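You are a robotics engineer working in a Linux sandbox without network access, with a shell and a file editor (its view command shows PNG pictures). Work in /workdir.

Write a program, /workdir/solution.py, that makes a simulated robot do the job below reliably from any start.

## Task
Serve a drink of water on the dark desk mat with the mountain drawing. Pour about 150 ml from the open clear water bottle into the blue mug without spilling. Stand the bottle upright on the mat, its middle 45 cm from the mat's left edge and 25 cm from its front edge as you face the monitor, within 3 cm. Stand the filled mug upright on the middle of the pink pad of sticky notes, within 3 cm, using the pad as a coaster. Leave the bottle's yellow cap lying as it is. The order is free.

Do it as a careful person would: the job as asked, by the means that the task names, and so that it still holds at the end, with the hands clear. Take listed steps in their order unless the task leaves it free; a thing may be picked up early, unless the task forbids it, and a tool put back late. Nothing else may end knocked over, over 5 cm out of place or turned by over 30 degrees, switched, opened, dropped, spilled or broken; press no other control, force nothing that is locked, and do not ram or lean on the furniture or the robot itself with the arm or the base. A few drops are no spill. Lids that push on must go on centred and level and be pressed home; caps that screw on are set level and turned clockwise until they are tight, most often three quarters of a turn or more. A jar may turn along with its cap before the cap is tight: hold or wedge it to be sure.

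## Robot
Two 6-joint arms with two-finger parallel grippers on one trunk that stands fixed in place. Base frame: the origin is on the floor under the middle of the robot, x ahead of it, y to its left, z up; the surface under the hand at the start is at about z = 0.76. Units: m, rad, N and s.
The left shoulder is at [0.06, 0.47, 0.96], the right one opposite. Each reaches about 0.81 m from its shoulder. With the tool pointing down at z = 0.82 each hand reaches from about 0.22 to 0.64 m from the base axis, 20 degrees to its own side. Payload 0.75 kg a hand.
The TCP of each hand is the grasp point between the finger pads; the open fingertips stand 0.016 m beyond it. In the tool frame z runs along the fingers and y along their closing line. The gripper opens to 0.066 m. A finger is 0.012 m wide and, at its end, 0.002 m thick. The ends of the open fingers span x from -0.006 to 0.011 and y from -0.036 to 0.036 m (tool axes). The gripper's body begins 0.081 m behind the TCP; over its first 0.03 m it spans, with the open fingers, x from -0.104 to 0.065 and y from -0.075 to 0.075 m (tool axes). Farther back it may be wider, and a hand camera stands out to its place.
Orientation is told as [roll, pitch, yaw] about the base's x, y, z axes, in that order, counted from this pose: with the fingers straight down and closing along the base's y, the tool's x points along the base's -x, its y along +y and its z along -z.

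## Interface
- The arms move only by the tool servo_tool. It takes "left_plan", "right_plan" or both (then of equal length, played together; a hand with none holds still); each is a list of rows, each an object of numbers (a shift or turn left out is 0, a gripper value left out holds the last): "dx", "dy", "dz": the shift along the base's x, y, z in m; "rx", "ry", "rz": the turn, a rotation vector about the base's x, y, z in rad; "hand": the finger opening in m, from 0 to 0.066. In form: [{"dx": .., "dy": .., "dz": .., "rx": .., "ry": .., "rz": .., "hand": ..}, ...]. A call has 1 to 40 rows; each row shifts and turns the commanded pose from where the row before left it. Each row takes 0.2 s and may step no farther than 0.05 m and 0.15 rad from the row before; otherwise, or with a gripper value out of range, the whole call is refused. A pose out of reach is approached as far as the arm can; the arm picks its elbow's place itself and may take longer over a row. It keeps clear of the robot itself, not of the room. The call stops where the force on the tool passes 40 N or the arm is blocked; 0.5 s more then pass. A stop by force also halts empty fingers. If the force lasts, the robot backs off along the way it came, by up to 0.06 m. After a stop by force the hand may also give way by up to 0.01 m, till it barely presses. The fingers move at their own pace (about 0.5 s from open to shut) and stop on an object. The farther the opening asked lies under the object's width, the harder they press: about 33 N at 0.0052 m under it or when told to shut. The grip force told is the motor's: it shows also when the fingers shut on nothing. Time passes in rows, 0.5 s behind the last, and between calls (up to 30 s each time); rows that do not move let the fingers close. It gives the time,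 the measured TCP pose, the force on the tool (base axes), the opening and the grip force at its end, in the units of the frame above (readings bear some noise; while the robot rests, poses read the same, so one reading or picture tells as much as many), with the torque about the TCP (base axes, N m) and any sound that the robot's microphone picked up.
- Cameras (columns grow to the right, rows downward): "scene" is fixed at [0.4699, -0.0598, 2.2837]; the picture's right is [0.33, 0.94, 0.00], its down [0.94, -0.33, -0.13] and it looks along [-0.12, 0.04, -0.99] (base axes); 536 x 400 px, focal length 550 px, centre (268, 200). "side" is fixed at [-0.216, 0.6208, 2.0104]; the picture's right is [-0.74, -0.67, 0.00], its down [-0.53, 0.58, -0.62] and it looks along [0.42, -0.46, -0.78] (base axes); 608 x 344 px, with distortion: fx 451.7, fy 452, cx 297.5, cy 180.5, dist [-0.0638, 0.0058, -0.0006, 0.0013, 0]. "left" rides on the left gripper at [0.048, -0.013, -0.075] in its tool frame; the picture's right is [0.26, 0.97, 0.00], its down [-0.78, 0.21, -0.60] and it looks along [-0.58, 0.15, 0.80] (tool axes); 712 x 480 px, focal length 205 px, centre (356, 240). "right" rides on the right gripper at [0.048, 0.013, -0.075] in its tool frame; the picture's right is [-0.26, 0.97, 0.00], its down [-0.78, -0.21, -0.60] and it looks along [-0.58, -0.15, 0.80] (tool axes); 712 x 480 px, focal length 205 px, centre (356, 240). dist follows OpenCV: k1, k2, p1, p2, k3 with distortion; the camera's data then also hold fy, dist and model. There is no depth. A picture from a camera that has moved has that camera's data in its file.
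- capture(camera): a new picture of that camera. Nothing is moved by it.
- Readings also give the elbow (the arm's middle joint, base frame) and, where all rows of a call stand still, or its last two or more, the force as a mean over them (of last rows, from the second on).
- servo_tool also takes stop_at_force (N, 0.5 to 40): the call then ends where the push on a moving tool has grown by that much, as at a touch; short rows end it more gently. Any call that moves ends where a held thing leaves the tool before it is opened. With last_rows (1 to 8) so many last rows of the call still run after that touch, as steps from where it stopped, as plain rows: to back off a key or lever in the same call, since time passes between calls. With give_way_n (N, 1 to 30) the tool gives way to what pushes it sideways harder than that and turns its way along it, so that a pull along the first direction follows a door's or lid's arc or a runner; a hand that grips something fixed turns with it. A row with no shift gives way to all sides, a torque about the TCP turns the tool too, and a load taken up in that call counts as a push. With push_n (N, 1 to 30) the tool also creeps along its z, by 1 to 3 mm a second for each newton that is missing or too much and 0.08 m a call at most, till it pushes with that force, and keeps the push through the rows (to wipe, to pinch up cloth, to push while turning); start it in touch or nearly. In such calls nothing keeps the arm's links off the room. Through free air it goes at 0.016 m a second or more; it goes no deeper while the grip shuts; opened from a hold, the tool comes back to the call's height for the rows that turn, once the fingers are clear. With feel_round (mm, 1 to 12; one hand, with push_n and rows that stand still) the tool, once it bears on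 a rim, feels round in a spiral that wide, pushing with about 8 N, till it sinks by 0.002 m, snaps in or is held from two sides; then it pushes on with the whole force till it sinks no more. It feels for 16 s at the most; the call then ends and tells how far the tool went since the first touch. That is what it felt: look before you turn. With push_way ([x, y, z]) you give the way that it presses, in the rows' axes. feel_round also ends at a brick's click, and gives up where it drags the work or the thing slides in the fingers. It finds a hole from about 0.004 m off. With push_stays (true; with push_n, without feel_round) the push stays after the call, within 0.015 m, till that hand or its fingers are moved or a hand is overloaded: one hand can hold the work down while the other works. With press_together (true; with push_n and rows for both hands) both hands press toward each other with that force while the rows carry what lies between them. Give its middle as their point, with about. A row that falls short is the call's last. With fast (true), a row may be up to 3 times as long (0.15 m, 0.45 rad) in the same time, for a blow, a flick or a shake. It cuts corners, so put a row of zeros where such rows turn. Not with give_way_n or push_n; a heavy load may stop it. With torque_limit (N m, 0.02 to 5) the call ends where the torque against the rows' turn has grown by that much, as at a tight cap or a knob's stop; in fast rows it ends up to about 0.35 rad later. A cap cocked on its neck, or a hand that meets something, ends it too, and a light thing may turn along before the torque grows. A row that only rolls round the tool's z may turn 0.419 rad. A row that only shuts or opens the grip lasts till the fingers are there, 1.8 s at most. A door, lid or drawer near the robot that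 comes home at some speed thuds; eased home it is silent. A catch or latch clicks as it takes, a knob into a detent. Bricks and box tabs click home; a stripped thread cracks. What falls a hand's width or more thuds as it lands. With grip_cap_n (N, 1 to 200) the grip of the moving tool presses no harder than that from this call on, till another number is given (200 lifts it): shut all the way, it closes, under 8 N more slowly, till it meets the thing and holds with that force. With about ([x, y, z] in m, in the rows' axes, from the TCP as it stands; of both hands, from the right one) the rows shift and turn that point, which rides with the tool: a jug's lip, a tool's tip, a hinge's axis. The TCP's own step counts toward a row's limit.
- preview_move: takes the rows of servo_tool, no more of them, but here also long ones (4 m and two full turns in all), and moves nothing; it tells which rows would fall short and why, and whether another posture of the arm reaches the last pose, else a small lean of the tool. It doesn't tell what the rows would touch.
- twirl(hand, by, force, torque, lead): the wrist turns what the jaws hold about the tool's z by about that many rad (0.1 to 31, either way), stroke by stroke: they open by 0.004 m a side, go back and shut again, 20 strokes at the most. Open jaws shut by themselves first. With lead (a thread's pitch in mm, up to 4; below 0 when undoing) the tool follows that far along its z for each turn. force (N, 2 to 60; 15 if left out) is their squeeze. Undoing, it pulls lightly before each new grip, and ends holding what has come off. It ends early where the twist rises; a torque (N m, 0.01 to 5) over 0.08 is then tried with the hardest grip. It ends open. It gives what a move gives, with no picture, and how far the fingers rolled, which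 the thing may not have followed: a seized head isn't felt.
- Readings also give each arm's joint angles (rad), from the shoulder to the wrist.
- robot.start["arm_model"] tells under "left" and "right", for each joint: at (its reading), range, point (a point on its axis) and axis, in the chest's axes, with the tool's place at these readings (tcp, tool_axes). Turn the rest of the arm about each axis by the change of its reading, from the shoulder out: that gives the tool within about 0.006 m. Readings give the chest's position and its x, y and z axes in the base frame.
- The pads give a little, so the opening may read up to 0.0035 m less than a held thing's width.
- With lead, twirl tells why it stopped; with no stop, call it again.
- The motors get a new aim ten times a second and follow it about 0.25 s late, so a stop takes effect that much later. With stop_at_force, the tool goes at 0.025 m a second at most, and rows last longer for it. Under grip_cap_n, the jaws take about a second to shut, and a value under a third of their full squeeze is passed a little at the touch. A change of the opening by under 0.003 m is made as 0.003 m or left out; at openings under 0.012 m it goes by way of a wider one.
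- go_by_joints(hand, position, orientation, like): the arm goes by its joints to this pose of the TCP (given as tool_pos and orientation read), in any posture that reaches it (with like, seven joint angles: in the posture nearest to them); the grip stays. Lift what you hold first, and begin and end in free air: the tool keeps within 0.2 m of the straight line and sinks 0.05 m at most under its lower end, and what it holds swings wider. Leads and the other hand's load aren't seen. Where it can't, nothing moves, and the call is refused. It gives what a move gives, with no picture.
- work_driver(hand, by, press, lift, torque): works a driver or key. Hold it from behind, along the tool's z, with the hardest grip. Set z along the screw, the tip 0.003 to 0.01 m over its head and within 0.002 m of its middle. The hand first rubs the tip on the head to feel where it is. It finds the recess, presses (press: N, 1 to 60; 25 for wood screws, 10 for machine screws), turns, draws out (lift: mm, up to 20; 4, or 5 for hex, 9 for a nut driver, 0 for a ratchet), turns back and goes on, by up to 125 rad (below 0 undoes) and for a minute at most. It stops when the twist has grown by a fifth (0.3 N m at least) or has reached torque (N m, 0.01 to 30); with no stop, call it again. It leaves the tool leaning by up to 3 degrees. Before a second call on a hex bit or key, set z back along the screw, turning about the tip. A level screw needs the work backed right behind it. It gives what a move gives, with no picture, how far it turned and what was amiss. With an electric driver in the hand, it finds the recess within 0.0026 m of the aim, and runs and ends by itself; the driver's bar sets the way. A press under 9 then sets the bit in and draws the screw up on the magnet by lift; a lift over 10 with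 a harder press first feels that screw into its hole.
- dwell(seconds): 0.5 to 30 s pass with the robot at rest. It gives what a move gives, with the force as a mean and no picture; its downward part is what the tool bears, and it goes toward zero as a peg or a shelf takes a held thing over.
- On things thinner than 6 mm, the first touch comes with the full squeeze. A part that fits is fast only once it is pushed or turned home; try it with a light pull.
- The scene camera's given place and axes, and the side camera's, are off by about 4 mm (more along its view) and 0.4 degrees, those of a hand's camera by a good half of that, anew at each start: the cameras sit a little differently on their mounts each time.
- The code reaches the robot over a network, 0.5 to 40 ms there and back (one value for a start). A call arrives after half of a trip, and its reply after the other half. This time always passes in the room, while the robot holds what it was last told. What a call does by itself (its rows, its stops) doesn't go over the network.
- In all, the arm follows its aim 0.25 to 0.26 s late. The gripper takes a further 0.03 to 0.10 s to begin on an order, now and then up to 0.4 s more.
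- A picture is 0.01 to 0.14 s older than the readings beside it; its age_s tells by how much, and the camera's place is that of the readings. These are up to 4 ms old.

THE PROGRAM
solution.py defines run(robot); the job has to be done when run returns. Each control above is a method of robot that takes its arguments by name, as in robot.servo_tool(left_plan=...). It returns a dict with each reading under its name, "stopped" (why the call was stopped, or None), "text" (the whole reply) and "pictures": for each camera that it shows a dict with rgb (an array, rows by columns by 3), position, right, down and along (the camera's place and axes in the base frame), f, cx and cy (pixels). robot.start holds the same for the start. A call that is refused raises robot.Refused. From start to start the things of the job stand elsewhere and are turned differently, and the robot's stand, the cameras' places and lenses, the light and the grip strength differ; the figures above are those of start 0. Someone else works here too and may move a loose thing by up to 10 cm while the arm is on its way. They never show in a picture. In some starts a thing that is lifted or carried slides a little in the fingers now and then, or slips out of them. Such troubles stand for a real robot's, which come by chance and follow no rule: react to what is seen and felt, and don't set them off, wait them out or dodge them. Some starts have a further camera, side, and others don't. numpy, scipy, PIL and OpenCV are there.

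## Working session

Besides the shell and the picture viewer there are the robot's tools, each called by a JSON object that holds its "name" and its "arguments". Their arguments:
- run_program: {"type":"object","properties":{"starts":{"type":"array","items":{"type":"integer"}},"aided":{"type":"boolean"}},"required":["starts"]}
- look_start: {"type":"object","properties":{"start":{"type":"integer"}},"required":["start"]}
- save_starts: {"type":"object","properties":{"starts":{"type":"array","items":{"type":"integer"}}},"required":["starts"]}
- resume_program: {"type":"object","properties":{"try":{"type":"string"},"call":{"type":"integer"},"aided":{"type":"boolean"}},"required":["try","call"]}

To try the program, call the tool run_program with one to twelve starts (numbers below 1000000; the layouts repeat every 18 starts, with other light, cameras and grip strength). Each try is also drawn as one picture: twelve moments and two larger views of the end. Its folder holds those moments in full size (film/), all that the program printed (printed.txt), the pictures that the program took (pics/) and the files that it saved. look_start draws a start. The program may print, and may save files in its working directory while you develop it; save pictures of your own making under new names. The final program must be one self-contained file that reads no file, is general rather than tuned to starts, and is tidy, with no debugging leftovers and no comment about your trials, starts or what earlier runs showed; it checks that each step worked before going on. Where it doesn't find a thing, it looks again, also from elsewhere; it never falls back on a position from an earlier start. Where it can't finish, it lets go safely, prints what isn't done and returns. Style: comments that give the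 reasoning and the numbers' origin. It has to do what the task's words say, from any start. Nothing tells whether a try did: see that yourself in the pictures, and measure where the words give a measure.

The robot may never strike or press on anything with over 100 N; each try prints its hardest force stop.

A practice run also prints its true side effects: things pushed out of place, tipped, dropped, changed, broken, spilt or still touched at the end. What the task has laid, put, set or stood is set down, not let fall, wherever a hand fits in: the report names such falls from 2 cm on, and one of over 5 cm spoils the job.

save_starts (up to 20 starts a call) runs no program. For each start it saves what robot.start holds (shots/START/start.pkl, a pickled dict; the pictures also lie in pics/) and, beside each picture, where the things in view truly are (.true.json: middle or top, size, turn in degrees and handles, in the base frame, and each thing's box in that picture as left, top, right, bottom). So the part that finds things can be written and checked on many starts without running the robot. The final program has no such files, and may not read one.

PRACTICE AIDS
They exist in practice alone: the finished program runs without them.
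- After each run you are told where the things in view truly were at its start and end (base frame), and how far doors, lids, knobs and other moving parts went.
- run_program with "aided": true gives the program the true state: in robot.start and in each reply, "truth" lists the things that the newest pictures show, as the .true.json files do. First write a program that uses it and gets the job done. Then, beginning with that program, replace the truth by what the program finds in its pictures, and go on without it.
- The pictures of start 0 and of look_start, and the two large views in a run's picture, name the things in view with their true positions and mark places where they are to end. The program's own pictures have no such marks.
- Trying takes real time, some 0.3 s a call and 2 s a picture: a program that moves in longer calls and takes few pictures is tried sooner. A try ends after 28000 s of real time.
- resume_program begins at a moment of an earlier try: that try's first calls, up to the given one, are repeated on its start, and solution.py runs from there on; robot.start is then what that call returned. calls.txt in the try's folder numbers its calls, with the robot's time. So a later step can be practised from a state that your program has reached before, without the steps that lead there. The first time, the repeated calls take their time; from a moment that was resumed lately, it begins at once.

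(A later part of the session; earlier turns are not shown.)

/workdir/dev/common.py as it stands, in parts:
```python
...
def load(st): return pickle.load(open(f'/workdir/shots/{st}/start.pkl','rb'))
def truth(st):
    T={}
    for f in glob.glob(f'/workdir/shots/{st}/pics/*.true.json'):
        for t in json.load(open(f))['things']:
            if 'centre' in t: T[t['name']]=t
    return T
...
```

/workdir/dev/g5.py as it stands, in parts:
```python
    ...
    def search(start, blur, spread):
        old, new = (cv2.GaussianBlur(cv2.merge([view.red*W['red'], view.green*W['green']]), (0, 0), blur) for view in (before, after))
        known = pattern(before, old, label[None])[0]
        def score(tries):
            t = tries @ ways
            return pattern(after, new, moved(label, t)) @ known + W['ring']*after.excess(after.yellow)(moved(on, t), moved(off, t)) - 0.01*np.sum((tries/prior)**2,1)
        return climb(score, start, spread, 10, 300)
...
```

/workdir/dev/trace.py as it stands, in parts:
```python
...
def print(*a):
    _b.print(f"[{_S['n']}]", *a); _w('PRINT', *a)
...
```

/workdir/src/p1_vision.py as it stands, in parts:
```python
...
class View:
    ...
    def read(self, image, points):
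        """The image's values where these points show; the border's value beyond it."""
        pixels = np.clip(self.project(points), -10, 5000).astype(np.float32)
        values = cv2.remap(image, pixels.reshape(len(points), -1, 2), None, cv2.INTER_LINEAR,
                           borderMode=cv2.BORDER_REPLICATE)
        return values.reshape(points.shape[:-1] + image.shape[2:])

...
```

View /workdir/runs/024_start3009/film.png

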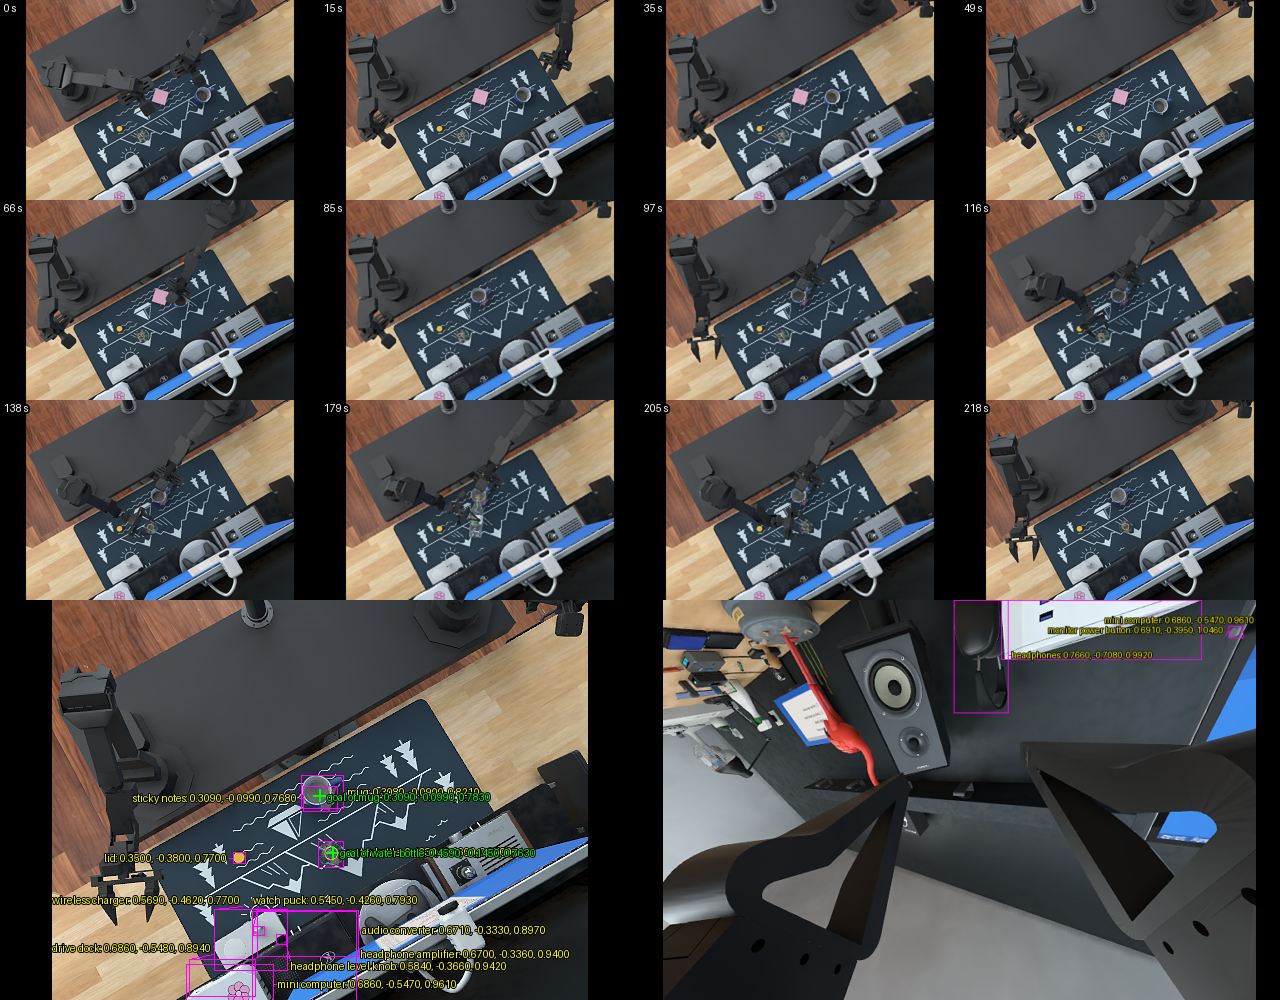

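```bash
cd /workdir; head -30 runs/024_start3014/calls.txt | cut -c1-200; echo; sed -n 1,50p runs/024_start3009/calls.txt | cut -c1-160; ls runs/024_start3009
```

```text
1 4.4 s servo_tool
2 6.7 s servo_tool
3 6.7 s capture
4 7.0 s capture
5 7.1 s capture
6 9.9 s capture
7 11.0 s servo_tool
8 11.1 s capture
9 12.6 s servo_tool
10 15.9 s servo_tool
11 15.9 s capture
12 16.1 s capture
13 18.3 s servo_tool
14 18.3 s capture
15 20.3 s servo_tool
16 20.3 s capture
17 21.9 s servo_tool
18 22.8 s servo_tool
19 24.1 s servo_tool
20 24.1 s capture
21 25.1 s capture
22 26.2 s servo_tool
23 27.7 s servo_tool
24 27.7 s capture
25 27.9 s capture
26 30.7 s servo_tool
27 30.7 s capture
28 30.9 s capture
29 33.3 s servo_tool
30 34.1 s servo_tool

1 4.0 s servo_tool
2 7.1 s servo_tool
3 7.1 s capture
4 7.4 s capture
5 7.6 s capture
6 10.5 s capture
7 11.8 s servo_tool
8 14.7 s servo_tool
9 14.7 s capture
10 15.0 s capture
11 17.0 s servo_tool
12 17.0 s capture
13 18.8 s servo_tool
14 18.8 s capture
15 20.4 s servo_tool
16 21.3 s servo_tool
17 22.6 s servo_tool
18 22.6 s capture
19 23.6 s capture
20 25.3 s servo_tool
21 27.9 s servo_tool
22 27.9 s capture
23 29.0 s servo_tool
24 30.4 s servo_tool
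25 34.7 s servo_tool
26 34.7 s capture
27 38.2 s servo_tool
28 38.3 s capture
29 38.5 s capture
30 40.8 s servo_tool
31 40.9 s capture
32 42.7 s servo_tool
33 42.7 s capture
34 43.2 s capture
35 45.0 s servo_tool
36 49.3 s servo_tool
37 49.3 s capture
38 53.0 s servo_tool
39 53.1 s capture
40 53.3 s capture
41 55.6 s servo_tool
42 55.6 s capture
43 57.5 s servo_tool
44 57.5 s capture
45 59.1 s servo_tool
46 60.2 s servo_tool
47 61.5 s servo_tool
48 61.6 s capture
49 62.7 s capture
50 64.0 s servo_tool
calls.txt
film
film.png
pics
printed.txt
solution.py
```

```bash
cd /workdir; ls runs/024_start3009/film; python - <<'EOF'
import cv2,numpy as np
ims=[]
for st in (3006,3007,3008,3009,3013,3014):
    im=cv2.imread(f'runs/024_start{st}/film.png')[600:1000,50:640]
    g=(im[...,1].astype(int)-np.maximum(im[...,0],im[...,2])>90)
    ys,xs=np.nonzero(g); y1=ys.max(); 
    crop=im[max(y1-32,0):y1+10,240:590]
    ims.append(cv2.resize(crop,(1400,168),interpolation=cv2.INTER_CUBIC))
cv2.imwrite('v/x3.png',np.vstack(ims))
EOF
```

```text
00_0s.png
01_15s.png
02_35s.png
03_49s.png
04_66s.png
05_85s.png
06_97s.png
07_116s.png
08_138s.png
09_179s.png
10_205s.png
11_218s.png
```

View /workdir/v/x3.png

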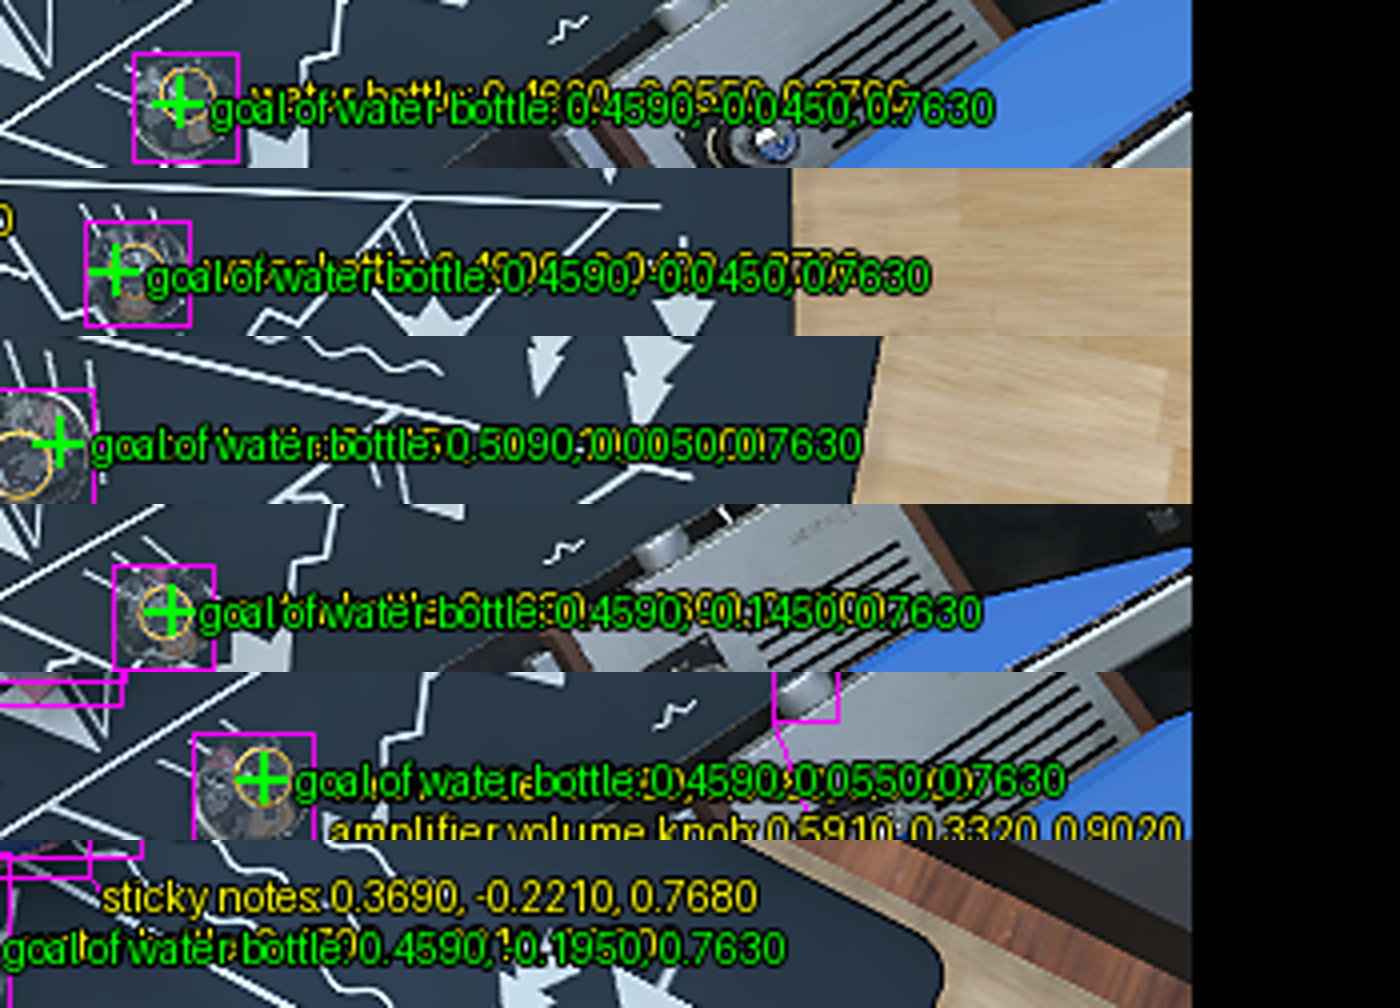

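```bash
cd /workdir; python - <<'EOF'
import re,glob,json,numpy as np,sys,os
sys.path.insert(0,'dev')
from common import truth
rows=[]
for d in sorted(glob.glob('runs/0[12]*')):
    if not os.path.exists(d+'/out.txt') or not os.path.exists(d+'/printed.txt'): continue
    t=open(d+'/out.txt').read(); p=open(d+'/printed.txt').read()
    m=re.findall(r"'water bottle': \(\[([^]]*)\]",t); g=re.search(r'bottle-goal \[([^]]*)\]',p)
    if not m or 'Done' not in p or not g: continue
    st=int(d.split('start')[1])%18
    f=glob.glob(f'shots/{st}/pics/*.true.json')
    top=[x for ff in f for x in json.load(open(ff))['things'] if x['name']=='desk mat' and 'top' in x]
    T=truth(st); mid=np.array(T.get('desk mat',dict(centre=[0.411,0.0455]))['centre'][:2])
    b=np.array([float(x) for x in m[-1].split(',')])[:2]
    e=b-1000*(mid+[0.051,-0.001]); meas=np.array(g[1].split()[:2],float)
    rows.append(np.r_[e,meas]); print(d[5:],st,e.round(),meas,'SPOILT' if 'SPOILT' in t else '',len(re.findall('take right width 0.05',t)))
A=np.array(rows); print(A.mean(0).round(1),A.std(0).round(1),(A[:,2:]-A[:,:2]).mean(0),(A[:,2:]-A[:,:2]).std(0))
print([x for ff in glob.glob('shots/0/pics/*scene.true.json') for x in json.load(open(ff))['things'] if 'mat' in x['name']])
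EOF
```

```text
011_start1012 4 [ 1. -4.] [ 1.  -1.6]  1
011_start1020 12 [-2.  3.] [-1.   2.4]  1
011_start1021 13 [ 12. -10.] [ 9.  -9.4]  1
011_start1022 14 [-1. -3.] [-3.   0.8]  1
011_start1023 15 [ 1. -4.] [ 1.  -1.5]  1
011_start1024 16 [-2.  9.] [-1.   8.3]  1
011_start1025 17 [-14.   7.] [-11.    6.4]  2
011_start1030 4 [ 9. -7.] [11.  -7.2]  1
012_start1028 2 [1. 2.] [1.  0.6]  1
013_start1028 2 [-1.  1.] [-1.  -1.4]  1
013_start1035 9 [ 3. -1.] [ 3.  -1.5]  1
013_start1037 11 [ 4. -4.] [ 3.  -3.6]  2
020_start1031 5 [-8.  8.] [-7.   8.5]  1
020_start1033 7 [2. 0.] [3.  0.3]  1
020_start1047 3 [ 3. -6.] [ 3.  -1.5]  1
020_start1052 8 [ 4. -4.] [5.  0.7]  2
020_start1053 9 [ 1. -1.] [ 1.  -1.4]  1
020_start1054 10 [2. 3.] [3.  2.2]  1
020_start1055 11 [ 4. -4.] [ 5.  -3.9]  2
020_start1056 12 [-2.  2.] [-3.   4.3]  2
020_start1057 13 [-8.  4.] [-9.   6.3]  1
021_start1052 8 [ 7. -5.] [7.  0.7]  1
021_start1055 11 [ 1. -4.] [ 3.  -1.9]  2
021_start1059 15 [-5. -1.] [-7.   0.2]  3
021_start1060 16 [-8.  4.] [-9.   2.7]  2
021_start1061 17 [-1.  1.] [1.  0.5]  1
021_start1062 0 [-5.  0.] [-5.   2.4]  2
021_start1063 1 [-2.  1.] [-3.   2.2]  1
022_start1058 14 [-4. -2.] [-1.   0.3]  3
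022_start1059 15 [-1. -4.] [-1.  -3.8]  3
022_start1060 16 [ 1. -4.] [ 1.  -5.3]  2
022_start1064 2 [ 6. -8.] [ 5.  -5.4] SPOILT 3
022_start1066 4 [ 2. 15.] [ 3.  14.9] SPOILT 2
022_start1067 5 [1. 0.] [1.  2.4] SPOILT 4
022_start1068 6 [-7. 14.] [-9. 16.] SPOILT 1
023_start1064 2 [  1. -11.] [ 1.  -9.3] SPOILT 2
023_start1065 3 [ 1. -9.] [ 3.  -7.3] SPOILT 3
023_start1067 5 [ -1. -16.] [ -1.  -13.6] SPOILT 3
023_start1069 7 [  4. -13.] [  5.  -13.4] SPOILT 2
023_start1070 8 [-5.  1.] [1.  2.6] SPOILT 1
023_start1071 9 [-9.  7.] [-9.   8.3] SPOILT 2
[-0.4 -1.  -0.   0. ] [5.  6.5 5.  6.2] [0.34146341 1.06097561] [1.57123155 1.77679872]
[{'name': 'desk mat', 'top': [0.37, -0.04, 0.763], 'size': [0.8, 0.27], 'yaw': -90.0}, {'name': 'desk mat', 'centre': [0.411, -0.054, 0.762], 'size': [0.898, 0.398, 0.003], 'yaw': -90.0, 'tilt': 0, 'foot_top_z': [0.76, 0.763], 'box': [83, 133, 435, 371]}]
```

```bash
cd /workdir; cmp solution.py /tmp/final_v2.py && echo same; wc -l solution.py; python3 -m py_compile solution.py && echo ok; grep -nE "open\(|pickle|imwrite|truth|\.save\(" solution.py | head
```

```text
same
1862 solution.py
ok
```

{"name": "run_program", "arguments": {"starts": [3018,3019,3020,3021,3022,3023], "aided": false}}

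```text
start 3018: the program ran to its end; ended at 199 s after 189 calls; force stops 0; side effects: none; picture: runs/025_start3018/film.png
truly, at the start (base frame, m): water bottle middle [0.306, -0.158, 0.87], turned -89.0 degrees; mug middle [0.352, 0.213, 0.811], turned 90.0 degrees; desk mat top [0.37, -0.04, 0.763], turned -90.0 degrees; sticky notes middle [0.307, -0.066, 0.768], turned 15.0 degrees; desk mat middle [0.41, -0.055, 0.762], turned -90.0 degrees; amplifier volume knob middle [0.591, 0.232, 0.902], turned to 0.0 degrees (shut 0.0, open 270.0); headphone level knob middle [0.584, -0.266, 0.942], turned to 0.0 degrees (shut 0.0, open 270.0); lid middle [0.35, -0.28, 0.77], turned -90.0 degrees; amplifier valve middle [0.67, 0.196, 0.966], turned -90.0 degrees; remote control middle [0.628, 0.144, 0.826], turned -90.0 degrees; monitor screen middle [0.689, 0.03, 1.184], turned to -0.0 degrees (shut 0.0, open 14.0)
truly, at the end (base frame, m): water bottle middle [0.463, -0.053, 0.87], turned -101.0 degrees; mug middle [0.299, -0.054, 0.821], turned 94.0 degrees; desk mat top [0.37, -0.04, 0.763], turned -90.0 degrees; sticky notes middle [0.307, -0.066, 0.768], turned 15.0 degrees; mini computer middle [0.686, -0.447, 0.961], turned -91.0 degrees; drive dock middle [0.686, -0.448, 0.894], turned -91.0 degrees; play key middle [0.628, -0.499, 0.785], slid to -0.0 (shut 0.0, open 0.003); previous track key middle [0.628, -0.475, 0.785], slid to -0.0 (shut 0.0, open 0.003); headphones middle [0.766, -0.608, 0.992], turned 4.0 degrees; media keypad middle [0.636, -0.499, 0.768], turned -89.0 degrees; speaker middle [0.728, -0.831, 1.058], turned -117.0 degrees; headphone level knob middle [0.584, -0.266, 0.942], turned to 0.0 degrees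 (shut 0.0, open 270.0); wireless charger middle [0.569, -0.362, 0.77], turned -89.0 degrees; watch puck middle [0.545, -0.326, 0.793], turned to 0.0 degrees (shut 0.0, open 88.0); headphone charging cradle middle [0.766, -0.608, 0.884], turned -90.0 degrees; lid middle [0.35, -0.28, 0.77], turned -90.0 degrees
truly, parts that move: amplifier volume knob turns from 0 (shut) to 270 (open) degrees: 0 at the start, 0 to 0 on the way, 0 at the end; headphone level knob turns from 0 (shut) to 270 (open) degrees: 0 at the start, 0 to 0 on the way, 0 at the end; monitor screen turns from 0 (shut) to 14 (open) degrees: -0 at the start, -0 to -0 on the way, -0 at the end; computer power button slides from 0 (shut) to 2 (open) mm: -0 at the start, -0 to -0 on the way, -0 at the end; laptop lid turns from 0 (shut) to 125 (open) degrees: 0 at the start, 0 to 0 on the way, 0 at the end; amplifier gain switch turns from 0 (shut) to 34 (open) degrees: -0 at the start, -0 to -0 on the way, -0 at the end; screen standby button slides from 0 (shut) to 2 (open) mm: -0 at the start, -0 to -0 on the way, -0 at the end; watch puck turns from 0 (shut) to 88 (open) degrees: 0 at the start, 0 to 0 on the way, 0 at the end
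The mug holds 149 ml.
Done: the drink is served.

start 3019: the program ran to its end; ended at 195 s after 191 calls; force stops 0; side effects: none; picture: runs/025_start3019/film.png
truly, at the start (base frame, m): water bottle middle [0.308, -0.275, 0.87], turned 31.0 degrees; mug middle [0.332, 0.097, 0.811], turned 90.0 degrees; desk mat top [0.37, -0.14, 0.763], turned -90.0 degrees; sticky notes middle [0.275, -0.097, 0.768], turned 30.0 degrees; headphone level knob middle [0.584, -0.366, 0.942], turned to 0.0 degrees (shut 0.0, open 270.0); desk mat middle [0.41, -0.154, 0.762], turned -90.0 degrees; input button middle [0.592, -0.366, 0.898], slid to -0.0 (shut 0.0, open 0.002); lid middle [0.35, -0.38, 0.77], turned -90.0 degrees; headphone amplifier middle [0.67, -0.336, 0.94], turned -90.0 degrees; remote control middle [0.628, -0.204, 0.826], turned -90.0 degrees; amplifier volume knob middle [0.591, 0.132, 0.902], turned to 0.0 degrees (shut 0.0, open 270.0); audio converter middle [0.671, -0.333, 0.897], turned -90.0 degrees; organiser tray middle [0.646, -0.196, 0.825], turned -90.0 degrees; monitor screen middle [0.689, -0.07, 1.184], turned to -0.0 degrees (shut 0.0, open 14.0); watch puck middle [0.545, -0.426, 0.793], turned to 0.0 degrees (shut 0.0, open 88.0); game controller middle [0.695, -0.092, 0.918], turned -84.0 degrees
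truly, at the end (base frame, m): water bottle middle [0.463, -0.153, 0.87], turned -15.0 degrees; mug middle [0.281, -0.084, 0.821], turned 79.0 degrees; desk mat top [0.37, -0.14, 0.763], turned -90.0 degrees; sticky notes middle [0.275, -0.097, 0.768], turned 30.0 degrees; mini computer middle [0.686, -0.547, 0.961], turned -91.0 degrees; headphone level knob middle [0.584, -0.366, 0.942], turned to 0.0 degrees (shut 0.0, open 270.0); drive dock middle [0.686, -0.548, 0.894], turned -91.0 degrees; lid middle [0.35, -0.38, 0.77], turned -90.0 degrees; watch puck middle [0.545, -0.426, 0.793], turned to 0.0 degrees (shut 0.0, open 88.0); wireless charger middle [0.569, -0.462, 0.77], turned -89.0 degrees; monitor power button middle [0.691, -0.395, 1.046], slid to -0.0 (shut 0.0, open 0.002); headphone amplifier middle [0.67, -0.336, 0.94], turned -90.0 degrees; headphones middle [0.766, -0.708, 0.992], turned 4.0 degrees; audio converter middle [0.671, -0.333, 0.897], turned -90.0 degrees
truly, parts that move: headphone level knob turns from 0 (shut) to 270 (open) degrees: 0 at the start, 0 to 0 on the way, 0 at the end; input button slides from 0 (shut) to 2 (open) mm: -0 at the start, -0 to -0 on the way, -0 at the end; amplifier volume knob turns from 0 (shut) to 270 (open) degrees: 0 at the start, 0 to 0 on the way, 0 at the end; monitor screen turns from 0 (shut) to 14 (open) degrees: -0 at the start, -0 to -0 on the way, -0 at the end; watch puck turns from 0 (shut) to 88 (open) degrees: 0 at the start, 0 to 0 on the way, 0 at the end; computer power button slides from 0 (shut) to 2 (open) mm: -0 at the start, -0 to -0 on the way, -0 at the end; screen standby button slides from 0 (shut) to 2 (open) mm: -0 at the start, -0 to -0 on the way, -0 at the end; headphone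 amplifier power switch turns from 0 (shut) to 34 (open) degrees: -0 at the start, -0 to -0 on the way, -0 at the end
Setback: the mug is not where it was.
The mug now stands at [0.347 0.029].
The mug holds 151 ml.
Done: the drink is served.

start 3020: the program ran to its end; ended at 211 s after 215 calls; force stops 0; side effects: none; picture: runs/025_start3020/film.png
truly, at the start (base frame, m): water bottle middle [0.501, -0.203, 0.87], turned -84.0 degrees; mug middle [0.44, 0.14, 0.811], turned 90.0 degrees; desk mat top [0.42, -0.09, 0.763], turned -90.0 degrees; sticky notes middle [0.354, 0.001, 0.768], turned 63.0 degrees; lid middle [0.4, -0.33, 0.77], turned -90.0 degrees; desk mat middle [0.46, -0.105, 0.762], turned -90.0 degrees; headphone level knob middle [0.634, -0.316, 0.942], turned to 0.0 degrees (shut 0.0, open 270.0); input button middle [0.641, -0.316, 0.898], slid to -0.0 (shut 0.0, open 0.002); amplifier volume knob middle [0.641, 0.182, 0.902], turned to 0.0 degrees (shut 0.0, open 270.0); computer power button middle [0.639, -0.435, 0.979], slid to -0.0 (shut 0.0, open 0.002)
truly, at the end (base frame, m): water bottle middle [0.504, -0.105, 0.87], turned -70.0 degrees; mug middle [0.354, 0.013, 0.821], turned 88.0 degrees; desk mat top [0.42, -0.09, 0.763], turned -90.0 degrees; sticky notes middle [0.354, 0.001, 0.768], turned 63.0 degrees; computer power button middle [0.639, -0.435, 0.979], slid to -0.0 (shut 0.0, open 0.002); mini computer middle [0.736, -0.497, 0.961], turned -91.0 degrees; lid middle [0.4, -0.33, 0.77], turned -90.0 degrees; headphone level knob middle [0.634, -0.316, 0.942], turned to 0.0 degrees (shut 0.0, open 270.0); drive dock middle [0.736, -0.498, 0.894], turned -91.0 degrees; next track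 key middle [0.678, -0.573, 0.785], slid to -0.0 (shut 0.0, open 0.003); play key middle [0.678, -0.549, 0.785], slid to -0.0 (shut 0.0, open 0.003); watch puck middle [0.595, -0.376, 0.793], turned to 0.0 degrees (shut 0.0, open 88.0); previous track key middle [0.677, -0.525, 0.785], slid to -0.0 (shut 0.0, open 0.003); wireless charger middle [0.619, -0.412, 0.77], turned -89.0 degrees; input button middle [0.641, -0.316, 0.898], slid to -0.0 (shut 0.0, open 0.002); media keypad middle [0.686, -0.549, 0.768], turned -89.0 degrees
truly, parts that move: headphone level knob turns from 0 (shut) to 270 (open) degrees: 0 at the start, 0 to 0 on the way, 0 at the end; input button slides from 0 (shut) to 2 (open) mm: -0 at the start, -0 to -0 on the way, -0 at the end; amplifier volume knob turns from 0 (shut) to 270 (open) degrees: 0 at the start, 0 to 0 on the way, 0 at the end; computer power button slides from 0 (shut) to 2 (open) mm: -0 at the start, -0 to -0 on the way, -0 at the end; amplifier power switch turns from 0 (shut) to 34 (open) degrees: -0 at the start, -0 to -0 on the way, -0 at the end; amplifier gain switch turns from 0 (shut) to 34 (open) degrees: -0 at the start, -0 to -0 on the way, -0 at the end; mute button slides from 0 (shut) to 2 (open) mm: -0 at the start, -0 to -0 on the way, -0 at the end; screen standby button slides from 0 (shut) to 2 (open) mm: -0 at the start, -0 to -0 on the way, -0 at the end
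Setback: the mug has slid in the fingers.
The mug holds 154 ml.
Done: the drink is served.

start 3021: the program ran to its end; ended at 235 s after 228 calls; force stops 0; side effects: none; picture: runs/025_start3021/film.png
truly, at the start (base frame, m): water bottle middle [0.446, -0.324, 0.87], turned -163.0 degrees; mug middle [0.447, 0.083, 0.811], turned 90.0 degrees; desk mat top [0.37, -0.19, 0.763], turned -90.0 degrees; sticky notes middle [0.332, -0.269, 0.768], turned -83.0 degrees; headphone level knob middle [0.584, -0.416, 0.942], turned to 0.0 degrees (shut 0.0, open 270.0); input button middle [0.591, -0.416, 0.898], slid to -0.0 (shut 0.0, open 0.002); lid middle [0.35, -0.43, 0.77], turned -90.0 degrees; headphone amplifier middle [0.67, -0.387, 0.94], turned -90.0 degrees; amplifier volume knob middle [0.591, 0.082, 0.902], turned to 0.0 degrees (shut 0.0, open 270.0); desk mat middle [0.41, -0.205, 0.762], turned -90.0 degrees; audio converter middle [0.671, -0.383, 0.897], turned -90.0 degrees; watch puck middle [0.545, -0.476, 0.793], turned to 0.0 degrees (shut 0.0, open 88.0); remote control middle [0.628, -0.254, 0.826], turned -90.0 degrees; amplifier valve middle [0.67, 0.046, 0.966], turned -90.0 degrees; organiser tray middle [0.646, -0.246, 0.825], turned -90.0 degrees; monitor screen middle [0.689, -0.12, 1.184], turned to -0.0 degrees (shut 0.0, open 14.0)
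truly, at the end (base frame, m): water bottle middle [0.463, -0.212, 0.87], turned -137.0 degrees; mug middle [0.329, -0.253, 0.821], turned 105.0 degrees; desk mat top [0.37, -0.19, 0.763], turned -90.0 degrees; sticky notes middle [0.332, -0.269, 0.768], turned -82.0 degrees; lid middle [0.35, -0.43, 0.77], turned -90.0 degrees; computer power button middle [0.589, -0.535, 0.979], slid to -0.0 (shut 0.0, open 0.002); headphone level knob middle [0.584, -0.416, 0.942], turned to 0.0 degrees (shut 0.0, open 270.0); watch puck middle [0.545, -0.476, 0.793], turned to 0.0 degrees (shut 0.0, open 88.0); wireless charger middle [0.569, -0.512, 0.77], turned -89.0 degrees
truly, parts that move: headphone level knob turns from 0 (shut) to 270 (open) degrees: 0 at the start, 0 to 0 on the way, 0 at the end; input button slides from 0 (shut) to 2 (open) mm: -0 at the start, -0 to -0 on the way, -0 at the end; amplifier volume knob turns from 0 (shut) to 270 (open) degrees: 0 at the start, 0 to 0 on the way, 0 at the end; watch puck turns from 0 (shut) to 88 (open) degrees: 0 at the start, 0 to 0 on the way, 0 at the end; monitor screen turns from 0 (shut) to 14 (open) degrees: -0 at the start, -0 to -0 on the way, -0 at the end; computer power button slides from 0 (shut) to 2 (open) mm: -0 at the start, -0 to -0 on the way, -0 at the end; laptop lid turns from 0 (shut) to 125 (open) degrees: 0 at the start, 0 to 0 on the way, 0 at the end; screen standby button slides from 0 (shut) to 2 (open) mm: -0 at the start, -0 to -0 on the way, -0 at the end
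The mug holds 145 ml.
Done: the drink is served.

start 3022: the program ran to its end; ended at 201 s after 202 calls; force stops 0; side effects: none; picture: runs/025_start3022/film.png
truly, at the start (base frame, m): water bottle middle [0.412, -0.289, 0.87], turned -51.0 degrees; mug middle [0.423, 0.046, 0.811], turned 90.0 degrees; desk mat top [0.37, -0.19, 0.763], turned -90.0 degrees; sticky notes middle [0.293, -0.225, 0.768], turned 174.0 degrees; headphone level knob middle [0.584, -0.416, 0.942], turned to 0.0 degrees (shut 0.0, open 270.0); amplifier volume knob middle [0.591, 0.082, 0.902], turned to 0.0 degrees (shut 0.0, open 270.0); monitor power button middle [0.691, -0.446, 1.046], slid to -0.0 (shut 0.0, open 0.002); lid middle [0.35, -0.43, 0.77], turned -90.0 degrees; headphone amplifier middle [0.67, -0.387, 0.94], turned -90.0 degrees; desk mat middle [0.41, -0.205, 0.762], turned -90.0 degrees; amplifier valve middle [0.67, 0.046, 0.966], turned -90.0 degrees; monitor screen middle [0.689, -0.12, 1.184], turned to -0.0 degrees (shut 0.0, open 14.0); remote control middle [0.628, -0.006, 0.826], turned -90.0 degrees; audio converter middle [0.671, -0.383, 0.897], turned -90.0 degrees; portable drive middle [0.682, -0.022, 0.895], turned -90.0 degrees; valve amplifier middle [0.677, 0.108, 0.906], turned -90.0 degrees
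truly, at the end (base frame, m): water bottle middle [0.456, -0.19, 0.87], turned -92.0 degrees; mug middle [0.293, -0.208, 0.821], turned 99.0 degrees; desk mat top [0.37, -0.19, 0.763], turned -90.0 degrees; sticky notes middle [0.293, -0.224, 0.768], turned 175.0 degrees; lid middle [0.35, -0.43, 0.77], turned -90.0 degrees; computer power button middle [0.589, -0.535, 0.979], slid to -0.0 (shut 0.0, open 0.002); headphone level knob middle [0.584, -0.416, 0.942], turned to 0.0 degrees (shut 0.0, open 270.0); watch puck middle [0.545, -0.476, 0.793], turned to 0.0 degrees (shut 0.0, open 88.0); wireless charger middle [0.569, -0.512, 0.77], turned -89.0 degrees
truly, parts that move: headphone level knob turns from 0 (shut) to 270 (open) degrees: 0 at the start, 0 to 0 on the way, 0 at the end; amplifier volume knob turns from 0 (shut) to 270 (open) degrees: 0 at the start, 0 to 0 on the way, 0 at the end; monitor power button slides from 0 (shut) to 2 (open) mm: -0 at the start, -0 to -0 on the way, -0 at the end; monitor screen turns from 0 (shut) to 14 (open) degrees: -0 at the start, -0 to -0 on the way, -0 at the end; watch puck turns from 0 (shut) to 88 (open) degrees: 0 at the start, 0 to 0 on the way, 0 at the end; lens cover turns from 0 (shut) to 150 (open) degrees: -0 at the start, -0 to -0 on the way, -0 at the end; computer power button slides from 0 (shut) to 2 (open) mm: -0 at the start, -0 to -0 on the way, -0 at the end; laptop lid turns from 0 (shut) to 125 (open) degrees: 0 at the start, 0 to 0 on the way, 0 at the end
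The mug holds 156 ml.
The bottle now stands at [ 0.456 -0.194].
Done: the drink is served.

start 3023: the program ran to its end; ended at 184 s after 185 calls; force stops 0; side effects: none; picture: runs/025_start3023/film.png
truly, at the start (base frame, m): water bottle middle [0.348, -0.187, 0.87], turned -110.0 degrees; mug middle [0.415, 0.2, 0.811], turned 90.0 degrees; desk mat top [0.37, -0.04, 0.763], turned -90.0 degrees; sticky notes middle [0.256, -0.011, 0.768], turned 151.0 degrees; amplifier volume knob middle [0.591, 0.232, 0.902], turned to 0.0 degrees (shut 0.0, open 270.0); desk mat middle [0.41, -0.055, 0.762], turned -90.0 degrees; lid middle [0.35, -0.28, 0.77], turned -90.0 degrees; amplifier valve middle [0.67, 0.196, 0.966], turned -90.0 degrees; headphone level knob middle [0.584, -0.266, 0.942], turned to 0.0 degrees (shut 0.0, open 270.0); remote control middle [0.628, 0.144, 0.826], turned -90.0 degrees; valve amplifier middle [0.677, 0.258, 0.906], turned -90.0 degrees; portable drive middle [0.682, 0.128, 0.895], turned -90.0 degrees; organiser tray middle [0.647, 0.144, 0.825], turned -90.0 degrees; monitor screen middle [0.689, 0.03, 1.184], turned to -0.0 degrees (shut 0.0, open 14.0); remote control middle [0.628, -0.104, 0.826], turned -90.0 degrees; headphone amplifier middle [0.67, -0.237, 0.94], turned -90.0 degrees
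truly, at the end (base frame, m): water bottle middle [0.457, -0.054, 0.87], turned -129.0 degrees; mug middle [0.259, 0.003, 0.821], turned 87.0 degrees; desk mat top [0.37, -0.04, 0.763], turned -90.0 degrees; sticky notes middle [0.256, -0.011, 0.768], turned 151.0 degrees; mini computer middle [0.686, -0.447, 0.961], turned -91.0 degrees; drive dock middle [0.686, -0.448, 0.894], turned -91.0 degrees; headphones middle [0.766, -0.608, 0.992], turned 4.0 degrees; speaker middle [0.728, -0.831, 1.058], turned -117.0 degrees; headphone level knob middle [0.584, -0.266, 0.942], turned to 0.0 degrees (shut 0.0, open 270.0); wireless charger middle [0.569, -0.362, 0.77], turned -89.0 degrees; watch puck middle [0.545, -0.326, 0.793], turned to 0.0 degrees (shut 0.0, open 88.0); lid middle [0.35, -0.28, 0.77], turned -90.0 degrees
truly, parts that move: amplifier volume knob turns from 0 (shut) to 270 (open) degrees: 0 at the start, 0 to 0 on the way, 0 at the end; headphone level knob turns from 0 (shut) to 270 (open) degrees: 0 at the start, 0 to 0 on the way, 0 at the end; monitor screen turns from 0 (shut) to 14 (open) degrees: -0 at the start, -0 to -0 on the way, -0 at the end; computer power button slides from 0 (shut) to 2 (open) mm: -0 at the start, -0 to -0 on the way, -0 at the end; laptop lid turns from 0 (shut) to 125 (open) degrees: 0 at the start, 0 to 0 on the way, 0 at the end; amplifier power switch turns from 0 (shut) to 34 (open) degrees: -0 at the start, -0 to -0 on the way, -0 at the end; amplifier gain switch turns from 0 (shut) to 34 (open) degrees: -0 at the start, -0 to -0 on the way, -0 at the end; screen standby button slides from 0 (shut) to 2 (open) mm: -0 at the start, -0 to -0 on the way, -0 at the end
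The mug holds 149 ml.
Done: the drink is served.
```

View /workdir/runs/025_start3022/film.png

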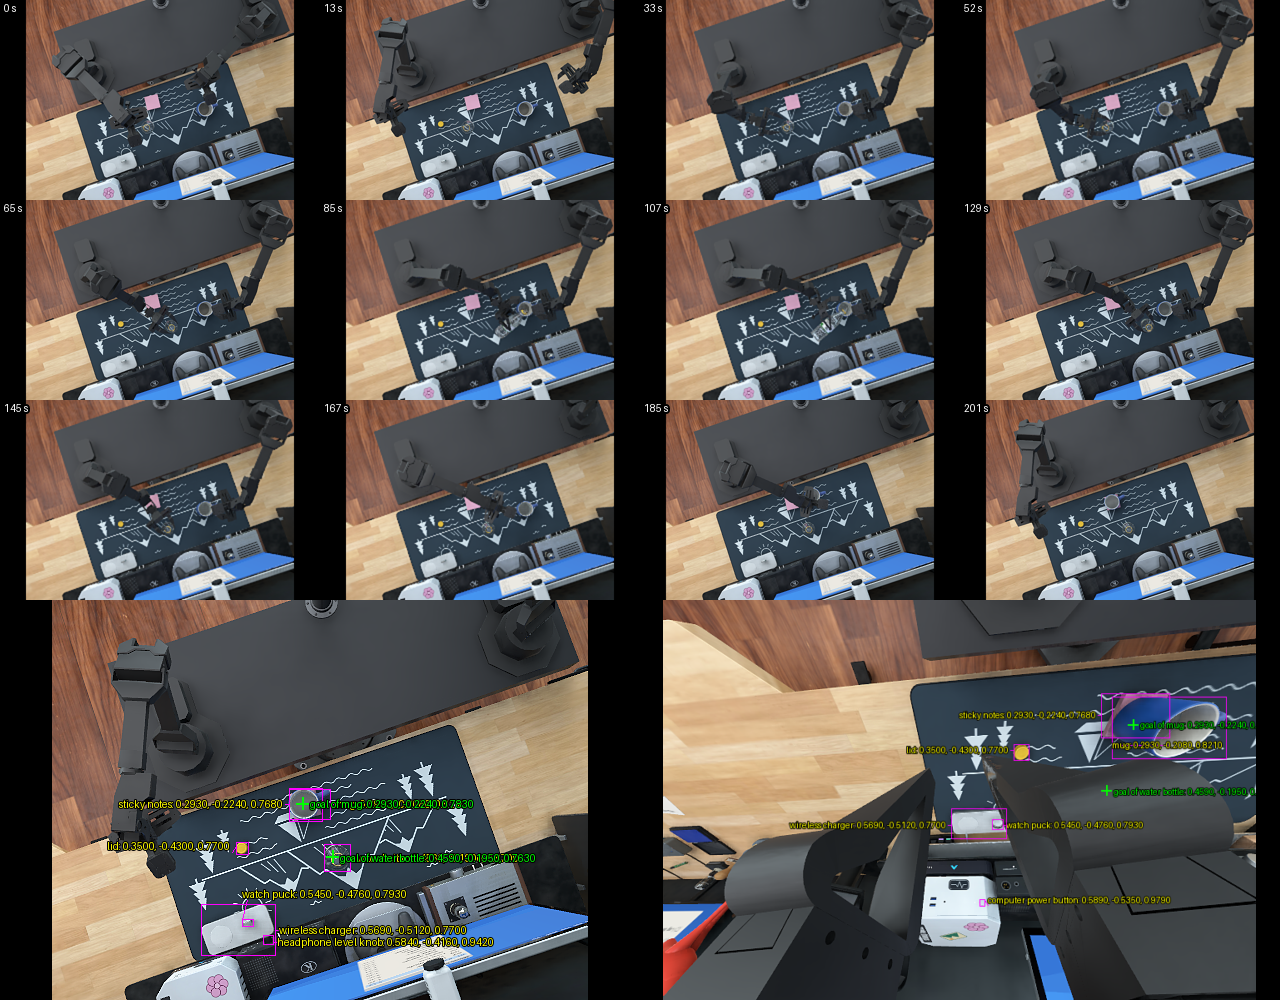

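View /workdir/runs/025_start3020/film.png

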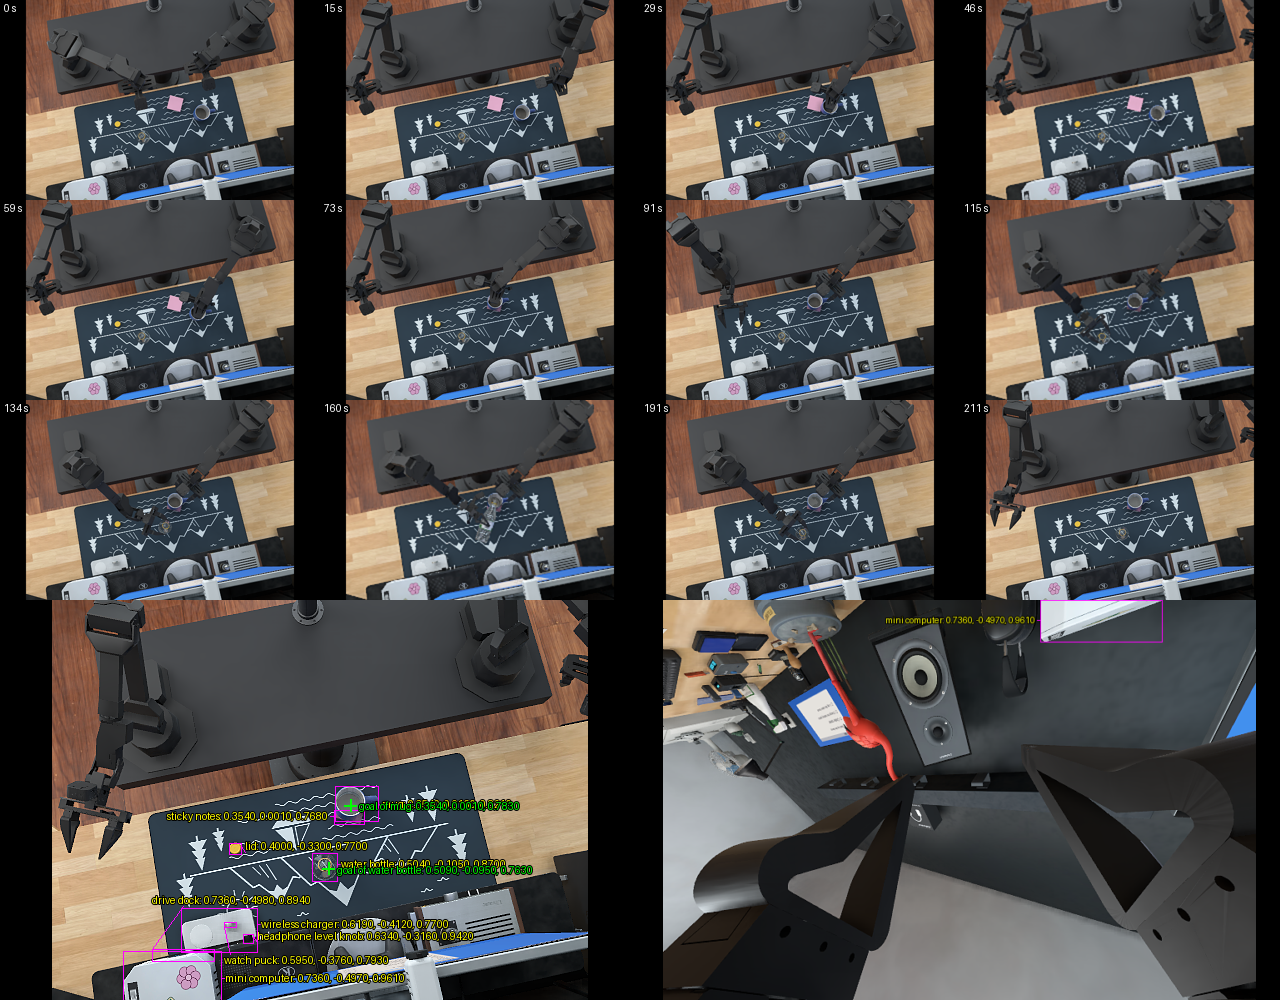

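```bash
cd /workdir; python3 - <<'E'
import numpy as np
# start, mat middle, bottle end, mug end, pad end
R=[(3018,(0.41,-0.055),(0.463,-0.053),(0.299,-0.054),(0.307,-0.066)),
(3019,(0.41,-0.154),(0.463,-0.153),(0.281,-0.084),(0.275,-0.097)),
(3020,(0.46,-0.105),(0.504,-0.105),(0.354,0.013),(0.354,0.001)),
(3021,(0.41,-0.205),(0.463,-0.212),(0.329,-0.253),(0.332,-0.269)),
(3022,(0.41,-0.205),(0.456,-0.19),(0.293,-0.208),(0.293,-0.224)),
(3023,(0.41,-0.055),(0.457,-0.054),(0.259,0.003),(0.256,-0.011))]
for s,m,b,g,p in R:
    goal=np.array(m)+[0.05,0]
    print(s,'bottle mm',np.round(1000*np.linalg.norm(np.array(b)-goal)),'mug mm',np.round(1000*np.linalg.norm(np.array(g)-p)))
E
grep -n -iE "MAT_|GOAL" solution.py | head -20; cat runs/024_start3016/printed.txt | tail -8; cat runs/024_start3009/printed.txt | tail -8
```

```text
3018 bottle mm 4.0 mug mm 14.0
3019 bottle mm 3.0 mug mm 14.0
3020 bottle mm 6.0 mug mm 12.0
3021 bottle mm 8.0 mug mm 16.0
3022 bottle mm 16.0 mug mm 16.0
3023 bottle mm 3.0 mug mm 14.0
26:MAT_Z = 0.763                        # the desk at 0.76, plus 3 mm of mat
27:MAT_HALF = np.array([0.199, 0.449])  # half depth, half width
136:        off_cap = level_distance(self.on_level(pixels, MAT_Z + CAP_H), cap) > CAP_R + 0.008
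195:    points = grid((0.4, 0.0), (0.5, 1.0), MAT_Z, cell)
197:    size = lambda grow: tuple(int(n) | 1 for n in (2 * (MAT_HALF + grow) / cell)[::-1])
204:        z = MAT_Z - tries[:, 3:]  # a higher camera sees what a lower mat would show
205:        inner, outer = (laid_out(outline(MAT_HALF, inset, 60), tries[:, :3], z)
212:    return (np.array([best[0], best[1], MAT_Z]), best[2], best[3]) if quality > 0.15 else None
218:    rgb = view.read(view.rgb, grid(middle, MAT_HALF - 0.01, MAT_Z, 0.003)).reshape(-1, 3)
229:        self.points = grid(middle, MAT_HALF, MAT_Z, self.CELL)
265:        landed = view.pos + rays * (MAT_Z - view.pos[2]) / np.minimum(rays[..., 2:], -1e-3)
301:                off = (view.moved(x[:3], turn(x[3:])).on_level(pixels, MAT_Z) - points)[:, :2]
329:    points = grid(centre, np.asarray(half) + 0.06, MAT_Z + height, CELL)
335:    points = grid(centre, np.asarray(half) + 0.06, MAT_Z, CELL)
347:        share = lambda points: view.read(view.pink, laid_out(points, tries, MAT_Z + PAD_H)).mean(1)
353:    return np.array([best[0], best[1], MAT_Z]), quality
797:    goal: np.ndarray
808:        return np.r_[place[:2], MAT_Z + PAD_H * on_pad]
811:    # its aim. Where the pad lies that near to the goal, each gives way by part of its 3 cm.
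814:        return apart(self.goal, self.pad, 0.11, 0.008)
The mug holds 147 ml.
Setback: the mug has slid in the fingers.
Done: the drink is served.
Setback: the mug is not in the left hand.
Setback: the mug is not where it was.
The mug now stands at [0.465 0.053].
The mug holds 151 ml.
Done: the drink is served.
```

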